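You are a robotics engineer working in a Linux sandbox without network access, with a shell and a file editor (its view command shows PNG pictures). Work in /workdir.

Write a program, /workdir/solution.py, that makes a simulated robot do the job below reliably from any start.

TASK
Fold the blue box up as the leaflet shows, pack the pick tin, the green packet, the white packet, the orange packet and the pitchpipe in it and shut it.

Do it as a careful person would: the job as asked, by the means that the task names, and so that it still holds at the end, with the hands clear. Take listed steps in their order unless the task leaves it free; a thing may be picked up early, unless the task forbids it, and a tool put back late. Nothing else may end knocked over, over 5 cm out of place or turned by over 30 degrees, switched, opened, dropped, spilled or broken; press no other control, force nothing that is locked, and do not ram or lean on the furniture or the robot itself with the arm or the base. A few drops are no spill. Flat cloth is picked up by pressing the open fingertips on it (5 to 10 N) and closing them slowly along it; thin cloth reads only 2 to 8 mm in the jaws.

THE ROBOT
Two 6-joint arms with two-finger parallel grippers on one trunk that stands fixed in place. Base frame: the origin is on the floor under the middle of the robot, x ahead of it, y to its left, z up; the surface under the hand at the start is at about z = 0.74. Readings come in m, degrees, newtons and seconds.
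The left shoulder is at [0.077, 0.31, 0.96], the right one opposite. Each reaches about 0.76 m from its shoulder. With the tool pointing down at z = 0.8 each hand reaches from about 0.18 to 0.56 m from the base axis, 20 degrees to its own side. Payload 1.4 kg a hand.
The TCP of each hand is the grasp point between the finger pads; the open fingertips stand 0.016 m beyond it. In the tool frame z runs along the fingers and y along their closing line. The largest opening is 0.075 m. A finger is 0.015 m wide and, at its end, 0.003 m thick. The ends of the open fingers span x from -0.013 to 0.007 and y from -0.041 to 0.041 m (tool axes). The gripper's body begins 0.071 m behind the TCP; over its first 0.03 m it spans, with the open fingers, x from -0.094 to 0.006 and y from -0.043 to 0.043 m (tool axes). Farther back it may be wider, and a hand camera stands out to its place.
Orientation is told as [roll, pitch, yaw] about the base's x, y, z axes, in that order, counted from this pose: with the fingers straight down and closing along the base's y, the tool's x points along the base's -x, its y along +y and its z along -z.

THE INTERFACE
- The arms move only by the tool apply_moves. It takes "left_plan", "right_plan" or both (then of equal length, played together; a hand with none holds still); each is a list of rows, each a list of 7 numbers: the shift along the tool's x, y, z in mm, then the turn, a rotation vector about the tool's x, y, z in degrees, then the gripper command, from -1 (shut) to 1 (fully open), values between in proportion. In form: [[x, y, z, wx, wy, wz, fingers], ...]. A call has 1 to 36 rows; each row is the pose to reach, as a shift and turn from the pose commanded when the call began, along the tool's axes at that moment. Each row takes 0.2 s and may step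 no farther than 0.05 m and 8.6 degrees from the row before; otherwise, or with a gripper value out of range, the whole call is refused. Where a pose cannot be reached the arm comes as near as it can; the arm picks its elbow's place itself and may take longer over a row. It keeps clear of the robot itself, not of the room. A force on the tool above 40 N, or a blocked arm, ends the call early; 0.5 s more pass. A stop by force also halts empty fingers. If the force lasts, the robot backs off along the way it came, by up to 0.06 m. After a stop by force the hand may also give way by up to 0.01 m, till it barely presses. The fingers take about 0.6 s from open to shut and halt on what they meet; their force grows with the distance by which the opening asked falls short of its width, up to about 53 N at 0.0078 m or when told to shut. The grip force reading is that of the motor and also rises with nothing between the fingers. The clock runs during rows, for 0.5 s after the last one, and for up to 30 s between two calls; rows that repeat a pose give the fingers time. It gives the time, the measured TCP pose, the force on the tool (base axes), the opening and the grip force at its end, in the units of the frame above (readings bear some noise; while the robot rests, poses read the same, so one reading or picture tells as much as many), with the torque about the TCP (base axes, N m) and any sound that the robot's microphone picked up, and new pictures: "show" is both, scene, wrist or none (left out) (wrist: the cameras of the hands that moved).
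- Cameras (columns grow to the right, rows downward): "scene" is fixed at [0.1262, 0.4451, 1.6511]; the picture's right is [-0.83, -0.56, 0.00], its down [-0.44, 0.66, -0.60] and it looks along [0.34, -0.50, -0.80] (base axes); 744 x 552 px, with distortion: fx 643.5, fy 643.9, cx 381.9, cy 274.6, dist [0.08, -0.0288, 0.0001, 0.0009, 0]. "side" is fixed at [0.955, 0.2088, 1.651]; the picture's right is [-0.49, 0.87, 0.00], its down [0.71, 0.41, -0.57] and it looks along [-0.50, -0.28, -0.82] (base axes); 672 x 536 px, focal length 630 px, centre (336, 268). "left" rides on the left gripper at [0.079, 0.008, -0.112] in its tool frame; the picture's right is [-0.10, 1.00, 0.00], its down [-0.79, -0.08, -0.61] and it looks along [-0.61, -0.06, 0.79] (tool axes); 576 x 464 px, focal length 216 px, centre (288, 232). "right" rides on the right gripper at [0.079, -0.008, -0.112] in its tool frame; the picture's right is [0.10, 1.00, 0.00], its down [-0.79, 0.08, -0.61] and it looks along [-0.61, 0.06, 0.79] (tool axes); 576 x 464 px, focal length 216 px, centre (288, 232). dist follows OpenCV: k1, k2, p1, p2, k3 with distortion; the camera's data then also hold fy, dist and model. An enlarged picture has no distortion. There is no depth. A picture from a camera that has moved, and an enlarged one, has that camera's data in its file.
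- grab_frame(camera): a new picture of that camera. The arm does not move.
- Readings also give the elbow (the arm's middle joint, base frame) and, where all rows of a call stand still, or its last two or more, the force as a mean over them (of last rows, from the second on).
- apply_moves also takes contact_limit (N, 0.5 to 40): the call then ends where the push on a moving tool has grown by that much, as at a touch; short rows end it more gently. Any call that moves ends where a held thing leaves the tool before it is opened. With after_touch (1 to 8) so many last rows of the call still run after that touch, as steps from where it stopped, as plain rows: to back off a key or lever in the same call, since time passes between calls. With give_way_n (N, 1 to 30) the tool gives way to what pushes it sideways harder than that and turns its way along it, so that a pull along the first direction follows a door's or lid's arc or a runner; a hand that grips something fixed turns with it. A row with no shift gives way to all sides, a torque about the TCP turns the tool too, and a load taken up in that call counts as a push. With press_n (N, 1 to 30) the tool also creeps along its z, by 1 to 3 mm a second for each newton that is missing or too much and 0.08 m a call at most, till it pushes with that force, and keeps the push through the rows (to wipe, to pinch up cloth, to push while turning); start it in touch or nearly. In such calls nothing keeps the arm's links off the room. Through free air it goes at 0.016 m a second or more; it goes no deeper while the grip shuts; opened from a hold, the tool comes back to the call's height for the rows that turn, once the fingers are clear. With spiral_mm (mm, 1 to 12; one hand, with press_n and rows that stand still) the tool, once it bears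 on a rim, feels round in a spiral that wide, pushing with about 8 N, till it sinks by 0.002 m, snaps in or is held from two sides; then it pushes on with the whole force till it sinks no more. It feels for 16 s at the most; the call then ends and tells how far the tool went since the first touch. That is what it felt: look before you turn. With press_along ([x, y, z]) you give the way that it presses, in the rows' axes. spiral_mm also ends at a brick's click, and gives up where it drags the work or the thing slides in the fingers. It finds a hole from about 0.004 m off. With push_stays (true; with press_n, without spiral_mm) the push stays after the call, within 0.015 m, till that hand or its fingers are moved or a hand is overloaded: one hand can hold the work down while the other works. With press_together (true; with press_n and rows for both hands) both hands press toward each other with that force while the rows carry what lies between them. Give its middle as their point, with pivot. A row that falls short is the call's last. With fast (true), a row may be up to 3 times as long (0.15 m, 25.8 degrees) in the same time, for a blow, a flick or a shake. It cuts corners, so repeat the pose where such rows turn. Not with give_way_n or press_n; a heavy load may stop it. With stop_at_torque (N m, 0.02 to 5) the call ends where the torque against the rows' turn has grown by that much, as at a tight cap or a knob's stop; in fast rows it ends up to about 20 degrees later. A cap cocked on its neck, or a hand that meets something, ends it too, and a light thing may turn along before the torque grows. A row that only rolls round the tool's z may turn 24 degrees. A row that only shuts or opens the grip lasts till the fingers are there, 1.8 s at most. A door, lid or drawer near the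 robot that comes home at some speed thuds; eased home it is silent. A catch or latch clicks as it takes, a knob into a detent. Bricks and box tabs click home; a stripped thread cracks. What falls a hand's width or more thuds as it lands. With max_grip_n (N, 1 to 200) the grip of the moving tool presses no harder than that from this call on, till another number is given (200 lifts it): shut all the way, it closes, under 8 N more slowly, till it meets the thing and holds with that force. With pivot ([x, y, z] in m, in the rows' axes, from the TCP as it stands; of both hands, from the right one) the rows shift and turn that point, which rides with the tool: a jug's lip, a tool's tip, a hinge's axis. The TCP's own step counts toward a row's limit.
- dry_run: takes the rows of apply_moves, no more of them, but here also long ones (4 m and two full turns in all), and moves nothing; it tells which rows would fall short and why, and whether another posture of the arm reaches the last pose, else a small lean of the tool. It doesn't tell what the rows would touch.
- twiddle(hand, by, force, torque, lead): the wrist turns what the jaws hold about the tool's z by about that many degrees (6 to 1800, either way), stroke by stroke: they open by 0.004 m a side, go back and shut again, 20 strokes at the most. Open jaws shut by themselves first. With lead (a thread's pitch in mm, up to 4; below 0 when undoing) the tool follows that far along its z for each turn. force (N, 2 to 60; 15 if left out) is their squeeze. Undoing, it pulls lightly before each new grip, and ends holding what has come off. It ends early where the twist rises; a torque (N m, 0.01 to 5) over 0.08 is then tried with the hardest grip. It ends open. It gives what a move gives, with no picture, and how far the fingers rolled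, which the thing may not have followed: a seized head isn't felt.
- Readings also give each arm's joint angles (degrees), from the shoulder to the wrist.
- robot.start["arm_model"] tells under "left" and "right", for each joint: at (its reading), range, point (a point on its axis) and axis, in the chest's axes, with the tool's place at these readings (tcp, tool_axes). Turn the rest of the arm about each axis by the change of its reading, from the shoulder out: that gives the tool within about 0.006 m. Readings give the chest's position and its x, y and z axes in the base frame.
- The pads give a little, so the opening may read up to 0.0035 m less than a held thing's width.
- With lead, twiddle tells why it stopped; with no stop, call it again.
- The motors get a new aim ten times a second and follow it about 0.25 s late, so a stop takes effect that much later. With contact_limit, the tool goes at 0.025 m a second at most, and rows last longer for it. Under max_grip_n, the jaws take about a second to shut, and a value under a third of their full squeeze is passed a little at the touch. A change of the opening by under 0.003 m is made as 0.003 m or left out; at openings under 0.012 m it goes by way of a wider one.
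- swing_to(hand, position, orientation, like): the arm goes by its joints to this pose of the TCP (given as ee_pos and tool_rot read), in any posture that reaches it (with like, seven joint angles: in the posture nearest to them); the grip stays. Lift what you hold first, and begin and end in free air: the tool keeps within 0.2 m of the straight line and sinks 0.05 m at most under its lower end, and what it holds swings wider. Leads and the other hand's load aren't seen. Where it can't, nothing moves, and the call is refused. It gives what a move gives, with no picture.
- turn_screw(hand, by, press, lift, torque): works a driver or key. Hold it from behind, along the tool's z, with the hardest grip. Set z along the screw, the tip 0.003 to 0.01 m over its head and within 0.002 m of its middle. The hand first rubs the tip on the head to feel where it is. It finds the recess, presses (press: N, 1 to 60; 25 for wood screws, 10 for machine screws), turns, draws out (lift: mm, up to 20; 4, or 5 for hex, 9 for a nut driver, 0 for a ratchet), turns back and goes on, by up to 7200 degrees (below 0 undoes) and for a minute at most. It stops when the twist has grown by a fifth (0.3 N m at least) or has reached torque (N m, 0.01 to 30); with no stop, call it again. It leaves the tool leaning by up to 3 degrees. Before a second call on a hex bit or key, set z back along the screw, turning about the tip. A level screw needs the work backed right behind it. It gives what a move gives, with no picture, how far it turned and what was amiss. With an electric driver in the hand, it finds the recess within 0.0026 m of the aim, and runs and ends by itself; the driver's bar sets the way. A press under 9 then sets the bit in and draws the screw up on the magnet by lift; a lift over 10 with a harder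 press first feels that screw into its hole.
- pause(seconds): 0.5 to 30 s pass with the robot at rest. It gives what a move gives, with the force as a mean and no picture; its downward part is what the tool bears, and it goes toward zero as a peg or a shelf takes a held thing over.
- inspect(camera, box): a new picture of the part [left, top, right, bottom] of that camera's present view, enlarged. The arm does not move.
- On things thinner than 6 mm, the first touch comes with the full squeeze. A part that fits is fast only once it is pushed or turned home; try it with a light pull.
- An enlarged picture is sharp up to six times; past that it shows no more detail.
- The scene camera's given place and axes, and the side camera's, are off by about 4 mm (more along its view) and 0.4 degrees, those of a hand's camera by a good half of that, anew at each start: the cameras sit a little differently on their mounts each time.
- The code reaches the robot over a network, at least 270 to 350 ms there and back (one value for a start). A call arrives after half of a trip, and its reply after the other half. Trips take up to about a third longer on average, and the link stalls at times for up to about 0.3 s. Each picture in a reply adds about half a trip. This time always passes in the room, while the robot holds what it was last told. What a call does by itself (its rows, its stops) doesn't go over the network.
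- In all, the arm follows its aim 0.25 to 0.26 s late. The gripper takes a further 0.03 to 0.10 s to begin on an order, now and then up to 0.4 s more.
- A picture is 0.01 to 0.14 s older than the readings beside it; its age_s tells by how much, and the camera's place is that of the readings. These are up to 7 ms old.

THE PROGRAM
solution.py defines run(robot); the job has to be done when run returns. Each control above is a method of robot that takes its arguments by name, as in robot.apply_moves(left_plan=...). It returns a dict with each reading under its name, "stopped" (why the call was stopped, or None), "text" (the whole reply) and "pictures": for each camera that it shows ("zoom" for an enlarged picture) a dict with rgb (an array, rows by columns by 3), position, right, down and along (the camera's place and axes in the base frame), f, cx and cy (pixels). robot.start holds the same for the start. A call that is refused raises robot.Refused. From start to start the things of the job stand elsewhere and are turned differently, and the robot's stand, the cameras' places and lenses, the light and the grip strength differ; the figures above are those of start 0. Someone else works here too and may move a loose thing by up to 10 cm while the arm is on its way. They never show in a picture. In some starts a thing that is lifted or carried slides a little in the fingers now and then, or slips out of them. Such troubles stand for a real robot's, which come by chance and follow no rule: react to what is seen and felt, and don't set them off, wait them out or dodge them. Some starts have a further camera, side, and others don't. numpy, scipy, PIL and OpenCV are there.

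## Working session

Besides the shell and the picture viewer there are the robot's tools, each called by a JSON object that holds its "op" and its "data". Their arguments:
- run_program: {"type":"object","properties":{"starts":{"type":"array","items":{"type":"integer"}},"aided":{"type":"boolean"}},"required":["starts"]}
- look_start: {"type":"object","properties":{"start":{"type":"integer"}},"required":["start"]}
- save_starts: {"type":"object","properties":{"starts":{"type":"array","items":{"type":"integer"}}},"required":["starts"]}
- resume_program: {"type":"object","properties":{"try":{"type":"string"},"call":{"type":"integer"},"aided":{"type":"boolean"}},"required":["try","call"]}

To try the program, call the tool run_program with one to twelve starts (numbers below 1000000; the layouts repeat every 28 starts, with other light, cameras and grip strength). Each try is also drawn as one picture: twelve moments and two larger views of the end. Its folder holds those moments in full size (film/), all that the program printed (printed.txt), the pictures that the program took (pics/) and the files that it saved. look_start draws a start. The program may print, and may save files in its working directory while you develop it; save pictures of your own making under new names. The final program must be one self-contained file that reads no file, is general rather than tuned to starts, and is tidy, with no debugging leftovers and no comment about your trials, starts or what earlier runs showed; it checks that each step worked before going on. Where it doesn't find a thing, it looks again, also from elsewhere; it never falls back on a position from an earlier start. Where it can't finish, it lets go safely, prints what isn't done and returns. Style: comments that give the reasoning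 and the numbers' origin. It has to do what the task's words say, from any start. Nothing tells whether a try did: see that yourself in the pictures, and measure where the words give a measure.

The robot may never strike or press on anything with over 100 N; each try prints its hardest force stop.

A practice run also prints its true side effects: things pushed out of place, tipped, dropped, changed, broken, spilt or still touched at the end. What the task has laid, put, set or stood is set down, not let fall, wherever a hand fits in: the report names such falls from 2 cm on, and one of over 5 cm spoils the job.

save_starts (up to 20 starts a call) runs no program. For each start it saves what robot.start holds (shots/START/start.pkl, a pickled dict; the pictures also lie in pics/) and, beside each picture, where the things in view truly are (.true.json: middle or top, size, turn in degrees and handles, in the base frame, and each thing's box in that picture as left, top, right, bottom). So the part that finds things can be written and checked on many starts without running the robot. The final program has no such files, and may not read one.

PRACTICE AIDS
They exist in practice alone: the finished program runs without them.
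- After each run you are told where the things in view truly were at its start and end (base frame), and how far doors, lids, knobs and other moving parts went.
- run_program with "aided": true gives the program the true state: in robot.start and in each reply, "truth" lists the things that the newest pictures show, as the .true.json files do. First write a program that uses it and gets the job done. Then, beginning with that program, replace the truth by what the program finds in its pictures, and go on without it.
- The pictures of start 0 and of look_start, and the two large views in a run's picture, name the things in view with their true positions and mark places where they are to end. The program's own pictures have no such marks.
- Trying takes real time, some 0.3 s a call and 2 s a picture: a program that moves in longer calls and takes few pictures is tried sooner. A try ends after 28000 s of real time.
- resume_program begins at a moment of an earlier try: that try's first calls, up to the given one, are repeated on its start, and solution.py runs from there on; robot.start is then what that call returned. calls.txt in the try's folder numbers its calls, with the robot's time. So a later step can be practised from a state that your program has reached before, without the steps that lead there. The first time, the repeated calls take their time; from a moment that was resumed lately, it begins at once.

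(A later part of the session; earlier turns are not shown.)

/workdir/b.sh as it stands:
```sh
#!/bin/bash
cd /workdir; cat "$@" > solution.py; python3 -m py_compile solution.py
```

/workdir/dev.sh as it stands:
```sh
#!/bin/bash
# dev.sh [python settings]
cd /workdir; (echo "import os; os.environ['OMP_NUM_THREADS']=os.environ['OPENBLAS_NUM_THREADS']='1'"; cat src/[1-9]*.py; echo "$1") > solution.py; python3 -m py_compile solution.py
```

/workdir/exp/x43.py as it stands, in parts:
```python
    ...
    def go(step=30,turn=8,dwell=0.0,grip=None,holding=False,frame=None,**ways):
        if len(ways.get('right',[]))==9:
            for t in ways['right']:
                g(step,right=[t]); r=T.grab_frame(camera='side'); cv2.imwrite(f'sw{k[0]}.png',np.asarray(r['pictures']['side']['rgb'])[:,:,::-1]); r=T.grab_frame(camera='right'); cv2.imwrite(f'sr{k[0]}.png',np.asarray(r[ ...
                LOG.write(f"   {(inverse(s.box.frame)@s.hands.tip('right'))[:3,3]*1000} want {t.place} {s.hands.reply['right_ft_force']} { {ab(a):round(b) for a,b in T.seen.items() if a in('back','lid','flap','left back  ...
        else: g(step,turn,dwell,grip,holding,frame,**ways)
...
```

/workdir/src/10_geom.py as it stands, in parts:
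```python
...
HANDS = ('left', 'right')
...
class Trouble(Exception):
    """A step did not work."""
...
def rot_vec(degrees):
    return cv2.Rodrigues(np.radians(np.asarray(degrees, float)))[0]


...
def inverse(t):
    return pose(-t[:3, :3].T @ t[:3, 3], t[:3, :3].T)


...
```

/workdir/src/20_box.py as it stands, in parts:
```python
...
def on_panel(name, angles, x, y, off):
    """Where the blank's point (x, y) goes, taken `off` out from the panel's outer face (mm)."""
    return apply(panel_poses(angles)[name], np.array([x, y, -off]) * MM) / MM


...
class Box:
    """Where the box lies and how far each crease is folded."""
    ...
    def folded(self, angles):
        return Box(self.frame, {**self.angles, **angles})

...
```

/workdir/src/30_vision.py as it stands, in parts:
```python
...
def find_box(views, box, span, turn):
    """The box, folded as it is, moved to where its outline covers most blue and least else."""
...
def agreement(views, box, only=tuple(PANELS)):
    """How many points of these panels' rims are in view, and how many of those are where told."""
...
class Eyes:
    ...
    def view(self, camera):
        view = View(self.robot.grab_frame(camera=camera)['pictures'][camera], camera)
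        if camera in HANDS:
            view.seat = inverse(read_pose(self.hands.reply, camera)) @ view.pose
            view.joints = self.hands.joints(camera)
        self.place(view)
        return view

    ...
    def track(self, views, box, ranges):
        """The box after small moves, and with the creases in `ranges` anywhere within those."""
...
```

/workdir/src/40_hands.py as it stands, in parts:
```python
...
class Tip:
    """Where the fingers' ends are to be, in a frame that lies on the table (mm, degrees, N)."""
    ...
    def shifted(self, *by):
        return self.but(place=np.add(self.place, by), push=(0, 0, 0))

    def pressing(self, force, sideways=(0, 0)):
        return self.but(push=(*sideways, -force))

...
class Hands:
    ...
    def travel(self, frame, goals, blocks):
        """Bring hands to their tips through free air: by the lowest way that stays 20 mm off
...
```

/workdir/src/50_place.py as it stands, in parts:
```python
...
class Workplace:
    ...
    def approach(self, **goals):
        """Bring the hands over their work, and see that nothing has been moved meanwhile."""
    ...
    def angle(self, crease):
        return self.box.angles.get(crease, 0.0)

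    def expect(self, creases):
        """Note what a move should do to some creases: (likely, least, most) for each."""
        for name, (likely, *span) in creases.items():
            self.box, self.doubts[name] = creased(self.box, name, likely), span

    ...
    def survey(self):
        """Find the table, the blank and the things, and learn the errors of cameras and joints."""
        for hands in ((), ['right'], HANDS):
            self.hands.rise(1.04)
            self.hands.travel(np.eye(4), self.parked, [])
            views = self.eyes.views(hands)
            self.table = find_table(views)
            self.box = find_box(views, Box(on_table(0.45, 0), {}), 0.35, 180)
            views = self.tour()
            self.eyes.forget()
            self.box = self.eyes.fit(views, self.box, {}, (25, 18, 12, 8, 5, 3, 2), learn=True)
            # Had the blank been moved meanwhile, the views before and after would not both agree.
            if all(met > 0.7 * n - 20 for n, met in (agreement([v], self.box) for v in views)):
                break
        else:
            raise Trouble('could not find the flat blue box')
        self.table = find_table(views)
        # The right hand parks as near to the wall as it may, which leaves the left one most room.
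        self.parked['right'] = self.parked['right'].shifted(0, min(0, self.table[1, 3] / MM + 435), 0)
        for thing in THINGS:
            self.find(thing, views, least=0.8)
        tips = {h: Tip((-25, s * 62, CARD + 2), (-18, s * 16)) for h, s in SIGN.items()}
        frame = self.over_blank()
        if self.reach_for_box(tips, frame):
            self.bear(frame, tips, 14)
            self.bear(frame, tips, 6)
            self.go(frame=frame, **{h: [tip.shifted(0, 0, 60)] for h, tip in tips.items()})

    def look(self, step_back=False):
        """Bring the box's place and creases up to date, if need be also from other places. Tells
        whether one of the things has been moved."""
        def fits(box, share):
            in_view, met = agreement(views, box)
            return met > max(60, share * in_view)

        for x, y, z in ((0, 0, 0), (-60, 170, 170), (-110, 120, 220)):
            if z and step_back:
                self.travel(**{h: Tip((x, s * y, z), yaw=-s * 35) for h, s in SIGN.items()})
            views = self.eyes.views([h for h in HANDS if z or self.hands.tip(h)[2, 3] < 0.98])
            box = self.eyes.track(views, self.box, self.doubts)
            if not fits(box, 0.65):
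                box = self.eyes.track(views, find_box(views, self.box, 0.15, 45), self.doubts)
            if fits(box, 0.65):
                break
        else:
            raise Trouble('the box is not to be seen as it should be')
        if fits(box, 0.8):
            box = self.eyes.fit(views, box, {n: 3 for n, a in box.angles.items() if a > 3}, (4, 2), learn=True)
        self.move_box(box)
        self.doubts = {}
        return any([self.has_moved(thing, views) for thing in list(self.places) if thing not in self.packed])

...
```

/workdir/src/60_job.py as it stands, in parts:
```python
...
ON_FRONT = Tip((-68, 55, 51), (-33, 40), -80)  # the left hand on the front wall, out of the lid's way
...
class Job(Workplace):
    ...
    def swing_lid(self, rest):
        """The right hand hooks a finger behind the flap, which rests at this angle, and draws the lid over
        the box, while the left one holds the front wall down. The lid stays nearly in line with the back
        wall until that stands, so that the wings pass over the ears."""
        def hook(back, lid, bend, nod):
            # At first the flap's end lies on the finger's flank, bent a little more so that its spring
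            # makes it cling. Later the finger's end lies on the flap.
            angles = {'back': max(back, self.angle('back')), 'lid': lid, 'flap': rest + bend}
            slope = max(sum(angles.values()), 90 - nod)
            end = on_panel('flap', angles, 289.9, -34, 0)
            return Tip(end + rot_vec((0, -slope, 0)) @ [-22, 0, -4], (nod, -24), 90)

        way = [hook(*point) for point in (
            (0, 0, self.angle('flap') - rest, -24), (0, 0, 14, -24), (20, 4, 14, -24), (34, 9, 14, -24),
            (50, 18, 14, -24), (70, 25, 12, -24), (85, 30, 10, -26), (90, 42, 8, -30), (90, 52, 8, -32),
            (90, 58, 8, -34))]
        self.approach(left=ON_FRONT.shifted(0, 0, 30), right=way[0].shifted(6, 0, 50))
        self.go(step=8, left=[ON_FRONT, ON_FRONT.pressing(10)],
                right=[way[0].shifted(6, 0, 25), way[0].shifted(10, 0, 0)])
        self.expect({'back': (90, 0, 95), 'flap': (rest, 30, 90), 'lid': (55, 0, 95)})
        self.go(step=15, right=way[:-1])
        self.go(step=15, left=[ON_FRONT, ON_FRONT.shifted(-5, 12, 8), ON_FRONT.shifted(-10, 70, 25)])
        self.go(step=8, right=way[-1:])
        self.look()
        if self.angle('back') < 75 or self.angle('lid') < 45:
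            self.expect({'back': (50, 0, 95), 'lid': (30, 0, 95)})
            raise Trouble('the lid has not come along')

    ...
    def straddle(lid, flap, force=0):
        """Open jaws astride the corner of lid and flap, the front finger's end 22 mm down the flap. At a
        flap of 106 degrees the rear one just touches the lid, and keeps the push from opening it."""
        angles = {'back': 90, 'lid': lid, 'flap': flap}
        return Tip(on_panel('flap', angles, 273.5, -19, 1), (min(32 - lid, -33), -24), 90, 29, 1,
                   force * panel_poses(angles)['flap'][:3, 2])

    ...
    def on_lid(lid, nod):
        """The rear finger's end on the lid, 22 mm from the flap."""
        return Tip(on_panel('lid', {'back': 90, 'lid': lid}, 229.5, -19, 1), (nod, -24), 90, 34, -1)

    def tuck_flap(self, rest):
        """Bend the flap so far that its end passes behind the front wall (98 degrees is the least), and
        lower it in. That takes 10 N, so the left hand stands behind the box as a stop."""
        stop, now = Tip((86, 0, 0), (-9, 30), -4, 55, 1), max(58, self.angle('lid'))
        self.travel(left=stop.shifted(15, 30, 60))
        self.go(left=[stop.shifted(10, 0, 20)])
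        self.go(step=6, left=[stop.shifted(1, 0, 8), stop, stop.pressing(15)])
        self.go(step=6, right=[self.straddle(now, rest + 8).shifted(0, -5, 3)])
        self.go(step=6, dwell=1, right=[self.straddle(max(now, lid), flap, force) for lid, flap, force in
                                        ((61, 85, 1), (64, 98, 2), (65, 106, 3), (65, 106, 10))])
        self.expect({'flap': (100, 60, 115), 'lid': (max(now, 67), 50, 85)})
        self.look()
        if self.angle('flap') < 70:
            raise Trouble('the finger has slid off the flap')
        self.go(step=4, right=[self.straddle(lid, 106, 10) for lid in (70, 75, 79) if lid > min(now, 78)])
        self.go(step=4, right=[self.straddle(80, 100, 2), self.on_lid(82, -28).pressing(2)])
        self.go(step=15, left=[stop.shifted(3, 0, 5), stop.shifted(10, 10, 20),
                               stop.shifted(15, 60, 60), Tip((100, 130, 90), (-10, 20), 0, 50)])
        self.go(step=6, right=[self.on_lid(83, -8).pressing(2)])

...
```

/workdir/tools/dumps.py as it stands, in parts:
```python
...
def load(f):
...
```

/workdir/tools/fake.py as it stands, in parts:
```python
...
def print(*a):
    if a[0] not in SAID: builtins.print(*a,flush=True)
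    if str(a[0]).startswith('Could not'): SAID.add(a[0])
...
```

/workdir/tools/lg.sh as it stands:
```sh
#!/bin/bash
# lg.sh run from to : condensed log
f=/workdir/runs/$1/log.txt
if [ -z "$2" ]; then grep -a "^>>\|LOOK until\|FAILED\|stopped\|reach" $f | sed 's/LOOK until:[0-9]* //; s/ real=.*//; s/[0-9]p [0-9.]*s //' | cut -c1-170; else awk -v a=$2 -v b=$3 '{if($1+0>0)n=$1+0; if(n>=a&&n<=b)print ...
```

View /workdir/v/a.png

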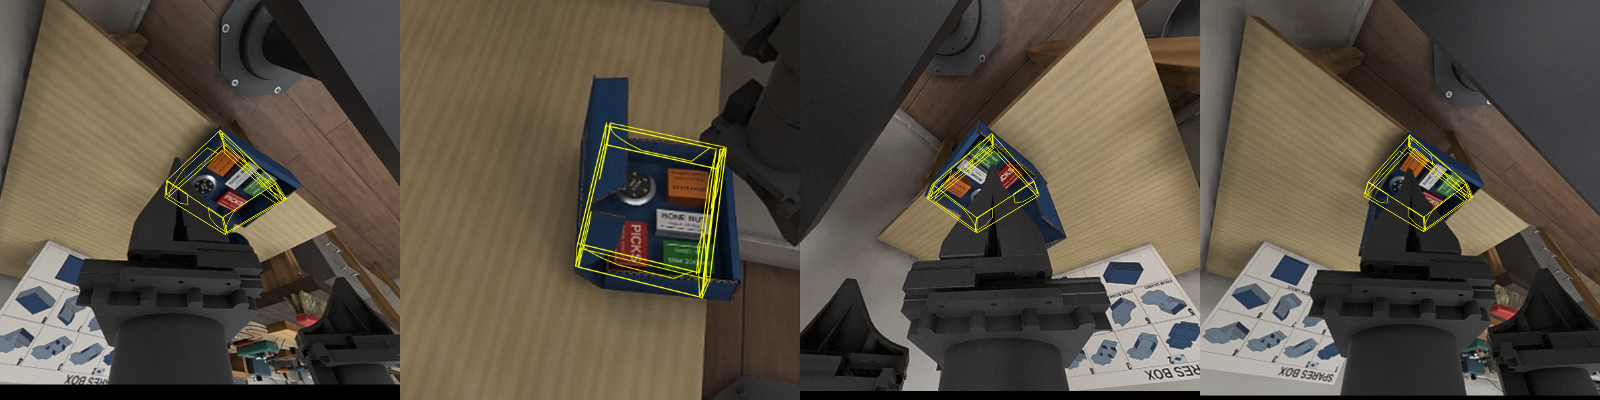

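```bash
cd /workdir; cp -r src old/src_097; python3 - <<'E'
import sys; sys.path.insert(0,'tools'); from sub import sub
sub('50_place.py',[
("""            # Had the blank been moved meanwhile, the views before and after would not both agree.
            if all(met > 0.7 * n - 20 for n, met in (agreement([v], self.box) for v in views)):
                break
        else:
            raise Trouble('could not find the flat blue box')
""","""            # Had the blank been moved meanwhile, the hands' views before and after would not all agree.
            agrees = {view: (seen := agreement([view], self.box))[1] > 0.7 * seen[0] - 20 for view in views}
            if all(agrees[view] for view in views if view.camera in HANDS):
                break
        else:
            raise Trouble('could not find the flat blue box')
        if not any(agrees[view] for view in views if view.camera == 'side'):
            self.eyes.fixed = ['scene']  # there is no side camera, or something stands in its way
"""),
("""            box = self.eyes.track(views, self.box, self.doubts)
            if not fits(box, 0.65):
                box = self.eyes.track(views, find_box(views, self.box, 0.15, 45), self.doubts)
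            if fits(box, 0.65):
                break
""","""            tracked = (self.eyes.track(views, guess, self.doubts) for guess in guesses())
            if box := next((box for box in tracked if fits(box, 0.65)), None):
                break
"""),
("""        for x, y, z in ((0, 0, 0), (-60, 170, 170), (-110, 120, 220)):
""","""        def guesses():
            \"\"\"As expected; or moved; or moved, and with the last folds sprung back or not made.\"\"\"
            yield self.box
            for share in (1, 0.6, 0) if self.doubts else (1,):
                sprung = {name: max(low, share * self.angle(name)) for name, (low, _) in self.doubts.items()}
                yield find_box(views, self.box.folded(sprung), 0.15, 45)

        for x, y, z in ((0, 0, 0), (-60, 170, 170), (-110, 120, 220)):
"""),
])
E
cat > /tmp/s.py <<'E'
exec(open('/workdir/tools/dumps.py').read())
import time
d,W,views=load('/workdir/runs/097_start86/look431.pkl'); print([v.camera for v in views],d['doubts'])
for vs in (views[:-6],views[-6:-3],views[-3:]):
    W.box=Box(*d['prior']); W.doubts=d['doubts']; W.eyes.views=lambda h:vs; W.hands.tip=lambda h:np.eye(4); t=time.time()
    try: W.look(); print({k:round(W.angle(k)) for k in d['doubts']},agreement(vs,W.box),(inverse(d['prior'][0])@W.box.frame)[:2,3],time.time()-t)
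    except Trouble as e: print(e,time.time()-t)
E
./b.sh src/[1-6]*.py; python3 /tmp/s.py; sed -n 260,520p src/50_place.py
```

```text
['scene', 'left', 'scene', 'left', 'right', 'scene', 'left', 'right'] {'back': [0, 95], 'flap': [30, 115], 'lid': [0, 95]}
the box is not to be seen as it should be 86.57026219367981
{'back': 47, 'flap': 59, 'lid': 46} (np.int64(322), np.int64(287)) [-0.  0.] 22.717069625854492
{'back': 49, 'flap': 60, 'lid': 43} (np.int64(380), np.int64(352)) [-0.  0.] 21.56893253326416
                break
        return views

    # ---- moving the things

    def has_room(self, hand, tips, margin, without=None, ease=0):
        """Whether a hand reaches all these (tip, frame) with this much room, while the other is parked."""
        blocks, other = self.blocks(without), OTHER[hand]
        parked = {other: np.r_[self.hands.needed_posture(other, self.parked[other], np.eye(4), 45), 0]}
        for tip, frame in tips:
            q = self.hands.posture(hand, tip, frame, ease)
            if q is None or self.hands.clearance({hand: np.r_[q, tip.width], **parked}, blocks).min() < margin:
                return False
        return True

    def grips(self, thing, frame, turns, leans):
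        """The ways to take a thing that lies at this frame, with the hand turned and leaning so."""
        hands = sorted(HANDS, key=lambda h: np.linalg.norm(self.hands.chain[h].points[0] - frame[:3, 3]))
        for turn, hand, lean in itertools.product(turns, hands, leans):
            across, start = thing.size[abs(wrap(turn, 180)) < 45], frame @ pose(axes=rot_z(turn))
            width = min(across + 18 + abs(wrap(turn, 90)), OPEN)
            # The lowest corner of the fingers stays 4 mm off the table.
            tip = Tip((0, 0, 4 + np.abs(np.sin(np.radians(lean))) @ (6, width / 2)), lean, 0, width)
            if self.has_room(hand, [(tip, start), (tip.shifted(0, 0, 50), start)], 0.004, thing):
                yield Grip(hand, tip, start, thing.footprint() @ rot_z(turn))

    def lift_for(self, thing, grip, end):
        """How high a thing has to be lifted (mm) to take the grip's frame to `end`: a little, or
        over the box's walls. None if the hand can't do it."""
        hand, tip, start, rim = grip
        down = tip.but(width=tip.width - 10).shifted(0, 0, 2)
        if gap(start, end)[1] > 120 or not self.has_room(hand, [(down, end)], -0.001, thing):
            return None
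        frames = [blend(end, start, k / 12) for k in range(13)]
        for lift in (15, 26, 57):
            underside = np.vstack([apply(frame, rim + [0, 0, (lift + 4) * MM]) for frame in frames])
            way = [(down.shifted(0, 0, max(50, lift + 15)), end)]
            way += [(down.shifted(0, 0, lift), frame) for frame in frames]
            if (distances(self.blocks(thing), np.insert(underside, 3, 0, axis=1)).min() > 0.009
                    and self.has_room(hand, way, 0.005, thing)):
                return lift
        return None

    def carry(self, thing, grip, end, lift):
        """Take a thing and set it down with the grip's frame at `end`. Nothing is taken where a
        closer look shows it elsewhere."""
        hand, tip, start, _ = grip
        before = self.places[thing]
        self.travel_alone(start, **{hand: tip.shifted(0, 0, 50)})
        self.locate(thing, hand, look_in=False)
        shift, turn = gap(before, self.places[thing])
        if shift > 0.012 or turn > 15:
            return
        start = self.places[thing] @ inverse(before) @ start
        self.travel_alone(start, **{hand: tip.shifted(0, 0, 40)})
        self.go(frame=start, step=15, dwell=0.2, **{hand: [tip]})
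        self.hands.grip(hand, 0, 25)
        across = self.hands.width(hand)
        if not 10 < across < tip.width - 5:
            raise Trouble(f'the jaws did not close on the {thing.name}')
        held = tip.but(width=across, squeeze=True)
        try:
            self.go(frame=start, step=20, holding=True, **{hand: [held.shifted(0, 0, lift)]})
            self.go(frame=end, step=25, holding=True, **{hand: [held.shifted(0, 0, lift)]})
        except Slipped:
            raise
        except Trouble as trouble:
            print(f'The {thing.name} is put back ({trouble}).')
            end = start
            self.go(frame=end, step=20, holding=True, **{hand: [held.shifted(0, 0, lift)]})
        self.places[thing] = end @ inverse(start) @ self.places[thing]
        self.go(frame=end, step=12, dwell=0.2, holding=True, **{hand: [held.shifted(0, 0, 8), held.pressing(2)]})
        self.hands.opening[hand] = across + 8
        free = tip.but(width=across + 8)
        self.go(frame=end, dwell=0.4, grip=200, **{hand: [free]})
        self.go(frame=end, step=15, **{hand: [free.shifted(0, 0, 20), free.shifted(0, 0, max(50, lift + 15))]})
        self.locate(thing, hand)

    def extent(self, thing):
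        """The low and the high corner of a thing in the box's frame (mm)."""
        rim = apply(inverse(self.box.frame) @ self.places[thing], thing.footprint())[:, :2] / MM
        return np.array([rim.min(0), rim.max(0)])

    def in_box(self, thing, slack=14.0):
        """Whether a thing lies within the free part of the floor, or at most this far (mm) beyond it."""
        low, high = self.extent(thing) - FREE_FLOOR
        return max(*-low, high[0] - 5, high[1]) < slack  # the back ears give way by 5 mm

    def free_spots(self, thing, keep_out, near):
        """The 25 points next to `near` that leave a thing 20 mm clear of `keep_out` and the others."""
        plan = Plan(self.places[thing][:3, 3], 0.3, 0.005)
        radius = np.linalg.norm(thing.footprint(), axis=1).max()
        others = [apply(frame, t.footprint()) for t, frame in self.places.items() if t != thing]
        good = self.on_top(plan.points, 0.065) & (distance_map(plan, others + keep_out) > radius + 0.02)
        spots = plan.points[::4, ::4][good[::4, ::4]]
        return spots[np.argsort(np.linalg.norm(spots - near, axis=1))[:25]]

    def shift_thing(self, thing, goals):
        """Move a thing to the first of these frames that a hand can take it to. The pads also hold
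        it when they meet its faces 30 degrees askew, which helps in tight places."""
        here, goals = self.places[thing], list(itertools.islice(goals, 16))
        turns = [0, 180, 90, 270] + [k + skew for skew in (15, -15, 30, -30) for k in (0, 180)]
        for tilt in (0, -9, 9):
            leans = [(nod, tilt) for nod in (-18, -8, -28, -38, -48, 5, 18)]
            for grip, goal in ((grip, goal) for grip in self.grips(thing, here, turns, leans) for goal in goals):
                end = goal @ inverse(here) @ grip.frame
                if lift := self.lift_for(thing, grip, end):
                    self.carry(thing, grip, end, lift)
                    return True
        return False

    def things_on(self, outlines):
        """The things outside the box that lie within 8 mm of these outlines."""
        def touches(thing, frame):
            plan = Plan(frame[:3, 3], 0.06, 0.002)
            return (plan.draw([apply(frame, thing.footprint(8))]) * plan.draw(outlines)).max() > 0.5

        return [t for t, frame in self.places.items() if not self.in_box(t) and touches(t, frame)]

    def make_room(self, keep_out):
        for _ in range(3):
            for thing in self.things_on(keep_out):
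                here = self.places[thing]
                spots = self.free_spots(thing, keep_out, here[:3, 3])
                self.shift_thing(thing, (pose(spot, here[:3, :3]) for spot in spots))

    # ---- moving the box

    def nodded(self, hand, tip, end):
        """The tip, nodded just enough for the hand to follow the box to this frame, or None."""
        def follows(tip, frame):
            return (all(self.hands.posture(hand, tip.pressing(force), frame) is not None for force in (0, 14))
                    and self.has_room(hand, [(tip.shifted(0, 0, 40), frame)], 0.005))

        for nod in (*range(-10, -52, -8), 4):
            tip = tip.but(lean=(rot_z(tip.yaw) @ [nod, 0, 0])[:2])
            if all(follows(tip, blend(self.box.frame, end, share)) for share in (0, 1, 0.5)):
                return tip
        return None

    def reach_for_box(self, tips, frame=None):
        """Bring hands over the box. Tells whether all is still where it was."""
        before = self.box.frame
        self.travel_alone(frame, **{h: tip.shifted(0, 0, 55) for h, tip in tips.items()})
        return not self.look() and gap(before, self.box.frame)[0] < 0.012

    def drag(self, end):
        """Press on the flat blank with both hands and take it along: the fingers grip card (0.75)
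        better than the table does (0.55). That friction holds the soft arms back, so each pulls by
        about as much, and aims ahead by what it still lags. Before the fingers lift, their aims
        are brought back to where they are."""
        def lag(hand):
            return (tips[hand].place - apply(inverse(end), self.hands.tip(hand)[:3, 3]) / MM)[:2]

        def at_most(vector, limit):
            return vector * limit / max(limit, np.linalg.norm(vector))

        def presser(hand, point):
            x, y, _ = point - apply(inverse(halfway), self.hands.chain[hand].points[0]) / MM
            return self.nodded(hand, Tip(point, yaw=math.degrees(math.atan2(y, x))), end)

        def awkwardness(pair):  # the hands like to be side by side, and near to the robot
            left, right = apply(halfway, np.array(pair) * MM)
            return unit(right - left)[1] + max(left[0], right[0])

        def crowding(tips):
            states = [{h: np.r_[self.hands.posture(h, tip, frame), 0] for h, tip in tips.items()}
                      for frame in (self.box.frame, halfway, end)]
            return -min(self.hands.clearance(state, []).min() for state in states)

        halfway = blend(self.box.frame, end, 0.5)
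        choices = ({hand: presser(hand, point) for hand, point in zip(HANDS, pair)}
                   for pair in sorted(itertools.permutations(PRESS_POINTS, 2), key=awkwardness)[:6])
        _, tips = first_free((crowding(tips) if all(tips.values()) else 1, tips) for tips in choices)
        if not all(tips.values()):
            raise Trouble('the hands do not reach the blank')
        if not self.reach_for_box(tips):
            return
        self.bear(self.box.frame, tips, 12)
        back, self.box = inverse(end) @ self.box.frame, Box(end, self.box.angles)
        pull, ahead = {h: at_most(lag(h), 5.5) for h in HANDS}, {h: np.zeros(2) for h in HANDS}
        self.go(**{h: [tip.but(carry=back).pressing(12, pull[h])] for h, tip in tips.items()})
        for _ in range(3):
            self.go(step=15, turn=5, **{h: [tip.shifted(*ahead[h], 0).pressing(12, pull[h])]
                                        for h, tip in tips.items()})
            if all(np.linalg.norm(lag(h)) < 3 for h in HANDS):
                break
            ahead = {h: at_most(ahead[h] + lag(h), 15) for h in HANDS}
        tips = {h: tip.shifted(*-lag(h), 0) for h, tip in tips.items()}
        self.go(**{h: [tip.pressing(12), tip, tip.shifted(0, 0, 8), tip.shifted(0, 0, 70)]
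                   for h, tip in tips.items()})

    def tow(self, end):
        """Pinch a standing side and lead the box over the table by it."""
        for hand in HANDS[::-1]:
            pinch = self.nodded(hand, Tip((0, SIGN[hand] * 90, 18), width=44), end)
            if pinch and self.angle(hand + ' side') > 55:
                break
        else:
            raise Trouble('no hand reaches a side of the box')
        if not self.reach_for_box({hand: pinch}):
            return
        shut = pinch.but(width=0).shifted(0, -SIGN[hand] * 3.5, 0)
        self.go(step=15, dwell=0.4, **{hand: [pinch, shut]})
        self.move_box(Box(end, self.box.angles))
        self.go(step=15, turn=5, dwell=0.4, holding=True, **{hand: [shut.shifted(0, 0, 1)]})
        self.go(**{hand: [pinch, pinch.shifted(0, 0, 55)]})

    def misplaced(self, strictness=1.0):
        shift, turn = gap(self.box.frame, self.station)
        closing = self.angle('lid') > 20  # then no hand can get at a side, so it is left where it is
        return not closing and max(shift / 0.022, turn / 8) * strictness > 1

    def settle(self):
        """Bring the box to its station, and the things out of its way."""
        strictness = 1.0
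        for stroke in range(9):
            if not self.misplaced(strictness):
                self.make_room(self.work_area())
                return
            strictness = 2.0 if stroke < 4 else 1.1
            # It is turned about a point near the blank's middle, where it sweeps least table.
            pivot = pose((0.05, 0, 0))
            start, goal = self.box.frame @ pivot, self.station @ pivot
            strokes = math.ceil(gap(start, goal)[1] / 50 + 0.01)
            way = [blend(start, goal, k / (10 * strokes)) @ inverse(pivot) for k in range(10 * strokes + 1)]
            self.make_room([o for frame in way for o in Box(frame, self.box.angles).outlines()]
                           + self.work_area())
            standing = max(self.angle(h + ' side') for h in HANDS) > 55
            (self.tow if standing else self.drag)(way[10])
            self.look(step_back=True)
        raise Trouble('the box does not come to its place')

    def work_area(self):
        """The part of the table that the box and the fingers need at the station."""
        outlines = Box(self.station, self.box.angles).outlines()
        return outlines + [apply(self.station, lane) for panel, lane in LANES.items()
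                           if min(self.angle(f'{h} {panel}') for h in HANDS) < 60]
```

```bash
cd /workdir; python3 - <<'E'
import sys; sys.path.insert(0,'tools'); from sub import sub
sub('60_job.py',[
(("        def hook(back, lid, bend, nod):","        self.approach(left=ON_FRONT.shifted(0, 0, 30), right=way[0].shifted(6, 0, 50))"),
'''        def hook(back, lid, bend, nod, force):
            # At first the flap's end lies on the finger's flank, and later the finger's end on the flap.
            # Only friction lifts the lid (1 N), so the finger presses against the flap's spring.
            angles = {'back': max(back, self.angle('back')), 'lid': lid, 'flap': rest + bend}
            slope = rot_vec((0, -max(sum(angles.values()), 90 - nod), 0))
            end = on_panel('flap', angles, 289.9, -34, 0)
            return Tip(end + slope @ [-22, 0, -4], (nod, -24), 90, push=slope @ [0, 0, force])

        way = [hook(*point) for point in (
            (0, 0, self.angle('flap') - rest, -24, 0), (0, 0, 16, -24, 3), (20, 2, 16, -24, 4),
            (34, 4, 16, -24, 4), (50, 7, 16, -24, 4), (70, 11, 16, -24, 4), (86, 16, 16, -26, 4),
            (90, 30, 14, -28, 3), (90, 42, 12, -30, 2), (90, 52, 10, -32, 1), (90, 58, 8, -34, 0))]
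'''),
(("        stop, now = Tip((86, 0, 0)","        self.go(step=6, right=[self.on_lid(83, -8).pressing(2)])"),
'''        def bend(further):  # the hand's camera holds the lid at 61 degrees meanwhile
            self.go(step=6, right=[self.straddle(now, rest).shifted(-further, -5, 1)])
            self.go(step=6, dwell=1, right=[self.straddle(max(now, lid), flap, force) for lid, flap, force in
                                            ((61, 85, 1), (64, 98, 2), (65, 106, 3), (65, 106, 10))])
            self.expect({'flap': (108, 55, 125), 'lid': (max(now, 67), 50, 85)})
            self.look()
            return self.angle('flap') > 98

        stop, now = Tip((86, 0, 0), (-9, 30), -4, 55, 1), max(61, self.angle('lid'))
        self.travel(left=stop.shifted(15, 30, 60))
        self.go(left=[stop.shifted(10, 0, 20)])
        try:
            self.go(step=6, left=[stop.shifted(1, 0, 8), stop, stop.pressing(15)])
            if not (bend(5) or bend(10)):  # a finger too near the crease only lowers the lid
                raise Trouble('the flap has not bent')
            self.go(step=4, right=[self.straddle(lid, 106, 10) for lid in (70, 75, 79) if lid > min(now, 78)])
            self.go(step=4, right=[self.straddle(80, 100, 2), self.on_lid(82, -28).pressing(2)])
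        finally:
            self.go(step=15, left=[stop.shifted(3, 0, 5), stop.shifted(10, 10, 20),
                                   stop.shifted(15, 60, 60), Tip((100, 130, 90), (-10, 20), 0, 50)])
'''),
])
E
grep -n -A32 "def swing_lid" src/60_job.py | tail -14; grep -n -A30 "def tuck_flap" src/60_job.py | tail -9; ./dev.sh "STOP=None"; cat tools/fakeall.sh
```

```text
485-        self.expect({'back': (90, 0, 95), 'flap': (rest, 30, 90), 'lid': (55, 0, 95)})
486-        self.go(step=15, right=way[:-1])
487-        self.go(step=15, left=[ON_FRONT, ON_FRONT.shifted(-5, 12, 8), ON_FRONT.shifted(-10, 70, 25)])
488-        self.go(step=8, right=way[-1:])
489-        self.look()
490-        if self.angle('back') < 75 or self.angle('lid') < 45:
491-            self.expect({'back': (50, 0, 95), 'lid': (30, 0, 95)})
492-            raise Trouble('the lid has not come along')
493-
494-    @staticmethod
495-    def straddle(lid, flap, force=0):
496-        """Open jaws astride the corner of lid and flap, the front finger's end 22 mm down the flap. At a
497-        flap of 106 degrees the rear one just touches the lid, and keeps the push from opening it."""
498-        angles = {'back': 90, 'lid': lid, 'flap': flap}
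529-                                   stop.shifted(15, 60, 60), Tip((100, 130, 90), (-10, 20), 0, 50)])
530-        self.go(step=6, right=[self.on_lid(83, -8).pressing(2)])
531-
532-    def press_lid(self):
533-        """The flap's spring against the inner wall keeps the lid where it is pressed to."""
534-        shut = self.on_lid(90, 0)
535-        self.go(step=6, dwell=DWELL, right=[self.on_lid(85, 0), shut.pressing(10)])
536-        self.go(step=15, right=[shut.shifted(0, 0, 10), shut.shifted(0, -30, 80), shut.shifted(-20, -40, 170)])
537-
#!/bin/bash
cd /workdir; (timeout 500 python3 tools/fake.py "${1:-[0,1,2,3,4,5,6,7,8,9,10,11,13]}" > /tmp/f1.txt 2>&1 & timeout 500 python3 tools/fake.py "${2:-list(range(14,20))+list(range(21,28))}" > /tmp/f2.txt 2>&1; wait); cat /tmp/f1.txt /tmp/f2.txt | sed 's/ calls.*cpu//' | cut -c1-420
```

```bash
cd /workdir; sed -i "s/'flap': (rest, 30, 90), 'lid': (55, 0, 95)/'flap': (rest + 8, 45, 100), 'lid': (55, 0, 95)/" src/60_job.py; ./dev.sh "STOP=None"; (WHY=1 tools/fakeall.sh '[0,2,7,9,13,14]' '[27,30,41,55,70,83]')
```

```text
0 0 0  | 
2 0.05 -0.05  | carry/brush:-3m5ar
7 0 -0.1  | sweep/brush:-0m4l
9 -0.05 -0.05  | 
13 0 -0.1  | sweep/brush:-0m4l
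14 -0.05 -0.05  | 
27 -0.05 -0.1  | 
30 0.05 -0.05  | carry/brush:-3m5ar
41 0 -0.1  | sweep/brush:-0m4l
55 -0.05 -0.1  | 
70 -0.05 -0.05  | 
83 -0.05 -0.1  | 
```

{"op": "resume_program", "data": {"try": "097_start98", "call": 401, "aided": true}}

```text
start 98: the program ran to its end; ended at 893 s after 30 calls; force stops 0; side effects: none; picture: runs/100_start98/film.png
truly, at the start (base frame, m): blue box middle [0.358, -0.111, 0.741], turned -93.0 degrees; pick tin middle [0.248, 0.092, 0.748], turned 151.0 degrees; blue box inside top [0.36, -0.112, 0.743], turned -93.0 degrees; green packet middle [0.358, 0.139, 0.749], turned -30.0 degrees; white packet middle [0.453, 0.061, 0.748], turned 152.0 degrees; orange packet middle [0.415, -0.332, 0.75], turned 127.0 degrees; pitchpipe middle [0.535, -0.394, 0.748], turned 1.0 degrees; hand brush middle [0.355, 0.335, 0.889], turned -88.0 degrees; blue box right front ear middle [0.255, -0.216, 0.741], turned to -0.0 degrees (shut 90.0, open 0.0); blue box right side middle [0.352, -0.221, 0.741], turned to 0.0 degrees (shut 90.0, open 0.0); sponge middle [0.352, 0.625, 0.866]; blue box right back ear middle [0.447, -0.226, 0.741], turned to 0.0 degrees (shut 90.0, open 0.0); blue box front wall middle [0.263, -0.106, 0.741], turned to -0.0 degrees (shut 90.0, open 0.0); blue box wall top middle [0.236, -0.105, 0.741], turned to -0.0 degrees (shut 90.0, open 0.0); sanding block middle [0.435, 0.625, 0.865], turned -84.0 degrees; maple blank middle [0.524, 0.52, 0.862], turned -90.0 degrees
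truly, at the end (base frame, m): blue box middle [0.343, -0.102, 0.741], turned -91.0 degrees; pick tin middle [0.387, -0.068, 0.751], turned 89.0 degrees; blue box inside top [0.345, -0.102, 0.743], turned -91.0 degrees; green packet middle [0.326, -0.052, 0.752], turned -180.0 degrees; white packet middle [0.32, -0.099, 0.751], turned 178.0 degrees; orange packet middle [0.321, -0.15, 0.753], turned 178.0 degrees; pitchpipe middle [0.378, -0.143, 0.751], turned -1.0 degrees; blue box right lid wing middle [0.346, -0.184, 0.77], turned to 90.5 degrees (shut 90.0, open 0.0); blue box right side middle [0.341, -0.189, 0.765], turned to 89.5 degrees (shut 90.0, open 0.0); sponge middle [0.352, 0.625, 0.866]; blue box wall top middle [0.274, -0.101, 0.789], turned to 90.5 degrees (shut 90.0, open 0.0); blue box lid middle [0.35, -0.102, 0.788], turned to 93.2 degrees (shut 90.0, open 0.0); blue box right back ear middle [0.41, -0.163, 0.765], turned to 90.0 degrees (shut 90.0, open 0.0); blue box lid flap middle [0.283, -0.101, 0.768], turned to 86.4 degrees (shut 90.0, open 0.0); blue box front wall middle [0.271, -0.101, 0.765], turned to 89.4 degrees (shut 90.0, open 0.0); blue box inner wall middle [0.278, -0.101, 0.765], turned to 88.7 degrees (shut 90.0, open 0.0)
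truly, parts that move: blue box right front ear turns from 90 (shut) to 0 (open) degrees: -0 at the start, -0 to 89.6 on the way, 89.6 at the end; blue box right side turns from 90 (shut) to 0 (open) degrees: 0 at the start, 0 to 89.5 on the way, 89.5 at the end; blue box right back ear turns from 90 (shut) to 0 (open) degrees: 0 at the start, 0 to 90.5 on the way, 90 at the end; blue box front wall turns from 90 (shut) to 0 (open) degrees: -0 at the start, -0 to 89.4 on the way, 89.4 at the end; blue box wall top turns from 90 (shut) to 0 (open) degrees: -0 at the start, -0 to 90.5 on the way, 90.5 at the end; blue box left back ear turns from 90 (shut) to 0 (open) degrees: 90.1 at the start, 89.9 to 90.9 on the way, 89.9 at the end; blue box back wall turns from 90 (shut) to 0 (open) degrees: 11.2 at the start, 11.2 to 90.5 on the way, 87.4 at the end; blue box inner wall turns from 90 (shut) to 0 (open) degrees: 88.6 at the start, 88.6 to 88.7 on the way, 88.7 at the end
done
```

{"op": "resume_program", "data": {"try": "097_start97", "call": 456, "aided": true}}

```text
start 97: the program ran to its end; ended at 936 s after 30 calls; force stops 0; side effects: none; picture: runs/101_start97/film.png
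truly, at the start (base frame, m): blue box middle [0.414, -0.221, 0.741], turned -102.0 degrees; pick tin middle [0.296, 0.082, 0.748], turned -151.0 degrees; blue box inside top [0.415, -0.221, 0.743], turned -102.0 degrees; green packet middle [0.434, 0.068, 0.749], turned -38.0 degrees; white packet middle [0.564, 0.088, 0.748], turned -156.0 degrees; orange packet middle [0.305, -0.413, 0.75], turned 160.0 degrees; pitchpipe middle [0.421, -0.441, 0.748], turned 162.0 degrees; hand brush middle [0.405, 0.285, 0.889], turned -88.0 degrees; blue box right side middle [0.391, -0.328, 0.741], turned to 0.0 degrees (shut 90.0, open 0.0); blue box right front ear middle [0.296, -0.308, 0.741], turned to -0.0 degrees (shut 90.0, open 0.0); sponge middle [0.402, 0.575, 0.866]; blue box right back ear middle [0.483, -0.348, 0.741], turned to 0.0 degrees (shut 90.0, open 0.0); blue box front wall middle [0.321, -0.201, 0.741], turned to -0.0 degrees (shut 90.0, open 0.0); blue box wall top middle [0.294, -0.195, 0.741], turned to -0.0 degrees (shut 90.0, open 0.0); blue box inner wall middle [0.268, -0.19, 0.741], turned to -0.0 degrees (shut 90.0, open 0.0); blue box back wall middle [0.507, -0.241, 0.741], turned to -0.0 degrees (shut 90.0, open 0.0)
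truly, at the end (base frame, m): blue box middle [0.326, -0.139, 0.741], turned -92.0 degrees; pick tin middle [0.365, -0.104, 0.751], turned -92.0 degrees; blue box inside top [0.328, -0.139, 0.743], turned -92.0 degrees; green packet middle [0.308, -0.09, 0.752], turned 178.0 degrees; white packet middle [0.304, -0.136, 0.751], turned 177.0 degrees; orange packet middle [0.302, -0.187, 0.753], turned 177.0 degrees; pitchpipe middle [0.362, -0.181, 0.751], turned 161.0 degrees; blue box right lid wing middle [0.328, -0.222, 0.77], turned to 88.2 degrees (shut 90.0, open 0.0); blue box right side middle [0.323, -0.226, 0.765], turned to 89.8 degrees (shut 90.0, open 0.0); blue box wall top middle [0.258, -0.137, 0.788], turned to 91.9 degrees (shut 90.0, open 0.0); blue box lid middle [0.333, -0.139, 0.788], turned to 93.2 degrees (shut 90.0, open 0.0); sponge middle [0.402, 0.575, 0.866]; blue box lid flap middle [0.266, -0.137, 0.768], turned to 86.4 degrees (shut 90.0, open 0.0); blue box front wall middle [0.255, -0.137, 0.765], turned to 89.4 degrees (shut 90.0, open 0.0); blue box inner wall middle [0.262, -0.137, 0.765], turned to 87.3 degrees (shut 90.0, open 0.0); blue box back wall middle [0.399, -0.142, 0.765], turned to 87.4 degrees (shut 90.0, open 0.0)
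truly, parts that move: blue box right side turns from 90 (shut) to 0 (open) degrees: 0 at the start, 0 to 89.8 on the way, 89.8 at the end; blue box right front ear turns from 90 (shut) to 0 (open) degrees: -0 at the start, -0 to 89.6 on the way, 89.6 at the end; blue box right back ear turns from 90 (shut) to 0 (open) degrees: 0 at the start, 0 to 90 on the way, 89.7 at the end; blue box front wall turns from 90 (shut) to 0 (open) degrees: -0 at the start, -0 to 89.4 on the way, 89.4 at the end; blue box wall top turns from 90 (shut) to 0 (open) degrees: -0 at the start, -0 to 92 on the way, 91.9 at the end; blue box inner wall turns from 90 (shut) to 0 (open) degrees: -0 at the start, -0 to 87.3 on the way, 87.3 at the end; blue box back wall turns from 90 (shut) to 0 (open) degrees: -0 at the start, -0 to 90.5 on the way, 87.4 at the end; blue box left back ear turns from 90 (shut) to 0 (open) degrees: 89.3 at the start, 89.3 to 90 on the way, 89.4 at the end
done
```

{"op": "resume_program", "data": {"try": "097_start86", "call": 397, "aided": true}}

```text
start 86: the program ran to its end; ended at 869 s after 32 calls; force stops 0; side effects: none; picture: runs/102_start86/film.png
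truly, at the start (base frame, m): blue box middle [0.457, -0.178, 0.741], turned -120.0 degrees; pick tin middle [0.551, -0.007, 0.748], turned -179.0 degrees; blue box inside top [0.458, -0.179, 0.743], turned -120.0 degrees; green packet middle [0.338, 0.058, 0.749], turned 90.0 degrees; white packet middle [0.659, 0.038, 0.748], turned -165.0 degrees; orange packet middle [0.352, -0.345, 0.75], turned -32.0 degrees; pitchpipe middle [0.517, -0.411, 0.748], turned 57.0 degrees; blue box inner wall middle [0.329, -0.103, 0.741], turned to 0.0 degrees (shut 90.0, open 0.0); blue box left front ear middle [0.429, -0.034, 0.741], turned to -0.0 degrees (shut 90.0, open 0.0); blue box wall top middle [0.352, -0.116, 0.741], turned to -0.0 degrees (shut 90.0, open 0.0); blue box right front ear middle [0.317, -0.224, 0.741], turned to -0.0 degrees (shut 90.0, open 0.0); blue box front wall middle [0.375, -0.13, 0.741], turned to -0.0 degrees (shut 90.0, open 0.0); blue box right side middle [0.401, -0.273, 0.741], turned to 0.0 degrees (shut 90.0, open 0.0); hand brush middle [0.455, 0.335, 0.889], turned -88.0 degrees; blue box right back ear middle [0.483, -0.321, 0.741], turned to 0.0 degrees (shut 90.0, open 0.0); blue box left side middle [0.513, -0.083, 0.741], turned to 0.0 degrees (shut 90.0, open 0.0)
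truly, at the end (base frame, m): blue box middle [0.36, -0.124, 0.741], turned -94.0 degrees; pick tin middle [0.404, -0.09, 0.751], turned 86.0 degrees; blue box inside top [0.361, -0.124, 0.743], turned -94.0 degrees; green packet middle [0.339, -0.074, 0.752], turned -4.0 degrees; white packet middle [0.34, -0.118, 0.751], turned 175.0 degrees; pitchpipe middle [0.394, -0.167, 0.751], turned 55.0 degrees; blue box right lid wing middle [0.357, -0.205, 0.774], turned to 90.7 degrees (shut 90.0, open 0.0); blue box right side middle [0.353, -0.21, 0.765], turned to 89.4 degrees (shut 90.0, open 0.0); blue box wall top middle [0.291, -0.119, 0.788], turned to 91.5 degrees (shut 90.0, open 0.0); blue box lid flap middle [0.3, -0.119, 0.776], turned to 89.0 degrees (shut 90.0, open 0.0); blue box lid middle [0.367, -0.124, 0.792], turned to 90.1 degrees (shut 90.0, open 0.0); blue box front wall middle [0.288, -0.118, 0.765], turned to 89.4 degrees (shut 90.0, open 0.0); blue box inner wall middle [0.295, -0.119, 0.765], turned to 87.6 degrees (shut 90.0, open 0.0); blue box right back ear middle [0.423, -0.189, 0.765], turned to 89.9 degrees (shut 90.0, open 0.0); blue box left front ear middle [0.296, -0.061, 0.765], turned to 89.6 degrees (shut 90.0, open 0.0); blue box back wall middle [0.432, -0.129, 0.765], turned to 87.1 degrees (shut 90.0, open 0.0)
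truly, parts that move: blue box inner wall turns from 90 (shut) to 0 (open) degrees: 0 at the start, 0 to 110.9 on the way, 87.6 at the end; blue box left front ear turns from 90 (shut) to 0 (open) degrees: -0 at the start, -33.6 to 160.3 on the way, 89.6 at the end; blue box wall top turns from 90 (shut) to 0 (open) degrees: -0 at the start, -0 to 96.6 on the way, 91.5 at the end; blue box right front ear turns from 90 (shut) to 0 (open) degrees: -0 at the start, -39 to 158.9 on the way, 89.6 at the end; blue box front wall turns from 90 (shut) to 0 (open) degrees: -0 at the start, -0 to 90.5 on the way, 89.4 at the end; blue box right side turns from 90 (shut) to 0 (open) degrees: 0 at the start, -0.1 to 149.5 on the way, 89.4 at the end; blue box right back ear turns from 90 (shut) to 0 (open) degrees: 0 at the start, -38.9 to 161.8 on the way, 89.9 at the end; blue box left side turns from 90 (shut) to 0 (open) degrees: 0 at the start, -0.1 to 148.2 on the way, 89.4 at the end
done
```

```bash
cd /workdir; for r in 100_start98 101_start97 102_start86; do grep -a "swing_lid\|tuck_flap\|bend\|press_lid\|until" runs/$r/log.txt | sed 's/box([^ ]* //; s/l([^ ]* //' | cut -c1-140 | tail -n +4; echo; done; tools/lg.sh 097_start86 297 397 200 | grep -a "LOCATE\|LOOK until" | cut -c1-110; grep -n "THINGS\s*=" -A8 src/20_box.py; grep -n "FREE_FLOOR =" -B3 src/20_box.py
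```

```text
407 swing_lid:2056 r(283,-33,56)w0F(0,-1,2) 
408 swing_lid:2059 flap:85 lid:45 
409 swing_lid:2060 
410 swing_lid:2061 r(-56,-33,114)w0F(1,-1,3) lid:50 
413 LOOK swing_lid:2062 3p 1.7s 610/488 e(0,-0)1.2 s(-7,6)1 back:90(12) lid:51(50) flap:86(85) lfe:96(90)
414 tuck_flap:2092 r(-55,-34,114)w0F(0,-1,1) back:90 
415 tuck_flap:2093 
416 tuck_flap:2095 r(-56,-34,113)w0F(1,1,0) flap:64 lid:61 
417 bend:2084 r(-57,-25,111)w29F(0,-3,0) 
418 bend:2085 r(-32,-22,98)w29F(-5,-2,2) flap:118 
421 LOOK bend:2088 3p 0.5s 333/269 e(0,0)1.5 s(-7,5)3 lid:61(61) flap:123(118) lfe:96(90)
422 tuck_flap:2098 r(-39,-21,73)w29F(-2,0,4) flap:124 lid:72 
423 tuck_flap:2099 r(-49,-18,61)w32F(1,0,-2) flap:95 lid:82 
424 tuck_flap:2101 
425 tuck_flap:2103 r(-50,-18,63)w32F(-2,-1,2) flap:93 lid:84 
426 press_lid:2108 r(-58,-24,47)w32F(-1,-1,2) flap:87 lid:93 
427 press_lid:2109 lbe:90 back:87 rbe:90 
430 LOOK until:1174 3p 1.6s 370/342 e(-0,-0)1.4 s(-7,5)3 back:87(87) lid:93(93) flap:70(87) lfe:96(90)

462 swing_lid:2056 r(282,-36,53)w0F(-2,0,1) 
463 swing_lid:2059 flap:80 lid:46 
464 swing_lid:2060 
465 swing_lid:2061 r(-56,-33,114)w0F(1,1,2) flap:82 lid:53 
468 LOOK swing_lid:2062 3p 11.0s 441/341 e(-4,1)-1.2 s(-11,-2)2 inner:94(87) back:89(10) lid:56(53) flap:50(82)
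469 tuck_flap:2092 r(-53,-34,114)w0F(1,0,0) flap:80 back:90 
470 tuck_flap:2093 
471 tuck_flap:2095 r(-54,-35,113)w0F(0,0,1) flap:63 lid:61 
472 bend:2084 r(-57,-25,111)w29F(0,-1,1) 
473 bend:2085 r(-35,-24,96)w29F(-4,-1,3) flap:115 lid:63 
476 LOOK bend:2088 3p 0.5s 303/212 e(-3,2)-0.6 s(-13,-4)4 top:97(91) inner:98(87) lid:61(63) flap:125(115)
477 tuck_flap:2098 r(-37,-21,73)w29F(-2,-1,3) flap:123 lid:71 
478 tuck_flap:2099 r(-51,-20,61)w33F(0,0,-1) flap:96 lid:80 
479 tuck_flap:2101 
480 tuck_flap:2103 r(-52,-20,64)w33F(-3,-2,2) flap:94 lid:84 
481 press_lid:2108 r(-60,-24,48)w33F(1,0,1) flap:87 lid:93 
482 press_lid:2109 back:87 
485 LOOK until:1174 3p 1.5s 391/349 e(-5,2)-0.7 s(-11,-3)4 inner:97(87) back:88(87) lid:93(93) flap:79(87)

403 swing_lid:2056 r(289,-34,50)w0F(-4,-1,1) 
404 swing_lid:2059 flap:68 lid:50 
405 swing_lid:2060 
406 swing_lid:2061 r(-56,-33,116)w0F(1,0,3) lid:57 
409 LOOK swing_lid:2062 3p 1.5s 493/395 e(-6,-2)-2.1 s(-5,-8)1 inner:97(88) back:91(9) lid:58(57) flap:45(68)
410 tuck_flap:2092 r(-55,-34,117)w0F(0,0,0) flap:65 back:90 
411 tuck_flap:2093 
412 tuck_flap:2095 r(-55,-34,116)w0F(0,-1,1) flap:57 lid:61 
413 bend:2084 r(-57,-24,114)w29F(-2,-2,-1) 
414 bend:2085 r(-36,-23,95)w29F(-4,-1,0) flap:116 lid:64 
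417 LOOK bend:2088 3p 0.5s 318/251 e(-6,-1)-1.4 s(-3,-10)2 inner:95(88) lid:65(64) flap:122(116)
418 tuck_flap:2098 r(-38,-21,74)w29F(-1,-2,4) flap:129 lid:72 
419 tuck_flap:2099 r(-50,-20,59)w33F(-3,-1,2) flap:103 lid:81 
420 tuck_flap:2101 
421 tuck_flap:2103 r(-51,-20,63)w33F(-4,-2,1) flap:95 lid:83 
422 press_lid:2108 r(-56,-21,51)w33F(2,-1,17) flap:90 lid:90 
423 press_lid:2109 lbe:89 back:87 rbe:90 
426 LOOK until:1174 3p 1.5s 374/355 e(-6,-2)-1.5 s(-5,-10)2 inner:96(88) back:87(87) lid:91(90) flap:70(89)

297 LOOK until:1174 3p 0.4s 407/392 e(-6,-1)-1.6 s(-4,-7)1 rw:90(91)
300 LOCATE carry:1377 2p pick :(6,-8)0 moved 8
311 LOCATE carry:1404 2p pick :(-3,-3)0 moved 2
313 LOOK until:1174 2p 0.3s 331/297 e(-5,-2)-1.6 s(-5,-6)1 lbe:92(92) rbe:92(92)
318 LOCATE carry:1377 2p green:(-0,-7)1 moved 2
329 LOCATE carry:1404 2p green:(-4,-2)0 moved 2
331 LOOK until:1174 2p 0.3s 346/307 e(-6,-1)-1.2 s(-5,-5)0 lbe:91(92) rbe:91(92)
335 LOCATE carry:1377 2p white:(-0,-12)-2 moved 10
345 LOCATE carry:1404 2p white:(-2,-3)2 moved 3
347 LOOK until:1174 2p 0.3s 317/296 e(-7,-2)-1.1 s(-4,-5)0 lbe:92(92) rbe:91(92)
350 LOCATE carry:1377 2p white:(2,-3)2 moved 4
361 LOCATE carry:1404 2p white:(-3,-1)1 moved 3
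363 LOOK until:1174 2p 0.3s 322/290 e(-5,-1)-1.1 s(-5,-6)0 lbe:92(92) rbe:92(92)
368 LOCATE carry:1377 2p orang:(-6,-1)2 moved 2
379 LOCATE carry:1404 2p orang:(-6,1)-1 moved 2
381 LOOK until:1174 2p 0.3s 353/302 e(-5,-2)-1.8 s(-5,-7)1 lbe:91(92) rbe:91(92)
384 LOCATE carry:1377 2p pitch:(-13,-5)0 moved 6
395 LOCATE carry:1404 2p pitch:(-6,-3)0 moved 3
397 LOOK until:1174 2p 0.3s 346/301 e(-5,-1)-1.9 s(-5,-9)1 lbe:91(92) rbe:91(92)
149:THINGS = [
150-    Thing('pick tin', 'red', (58, 42, 17), (38, 37, 90), 4.5),
151-    Thing('green packet', 'green', (56, 36, 18), (-22, 49, 0)),
152-    Thing('white packet', 'white', (62, 26, 17), (-21, 1, 0)),
153-    Thing('orange packet', 'orange', (48, 38, 20), (-26, -48, 0)),
154-    Thing('pitchpipe', 'black', (52, 52, 17), (33, -40, 0), 2.5, round=True),
155-]
143-
144-
145-# The part of the floor (mm, low and high corner) that the flap, the wings and the ears leave free.
146:FREE_FLOOR = np.array([(-58.5, -76.5), (66.5, 76.5)])
```

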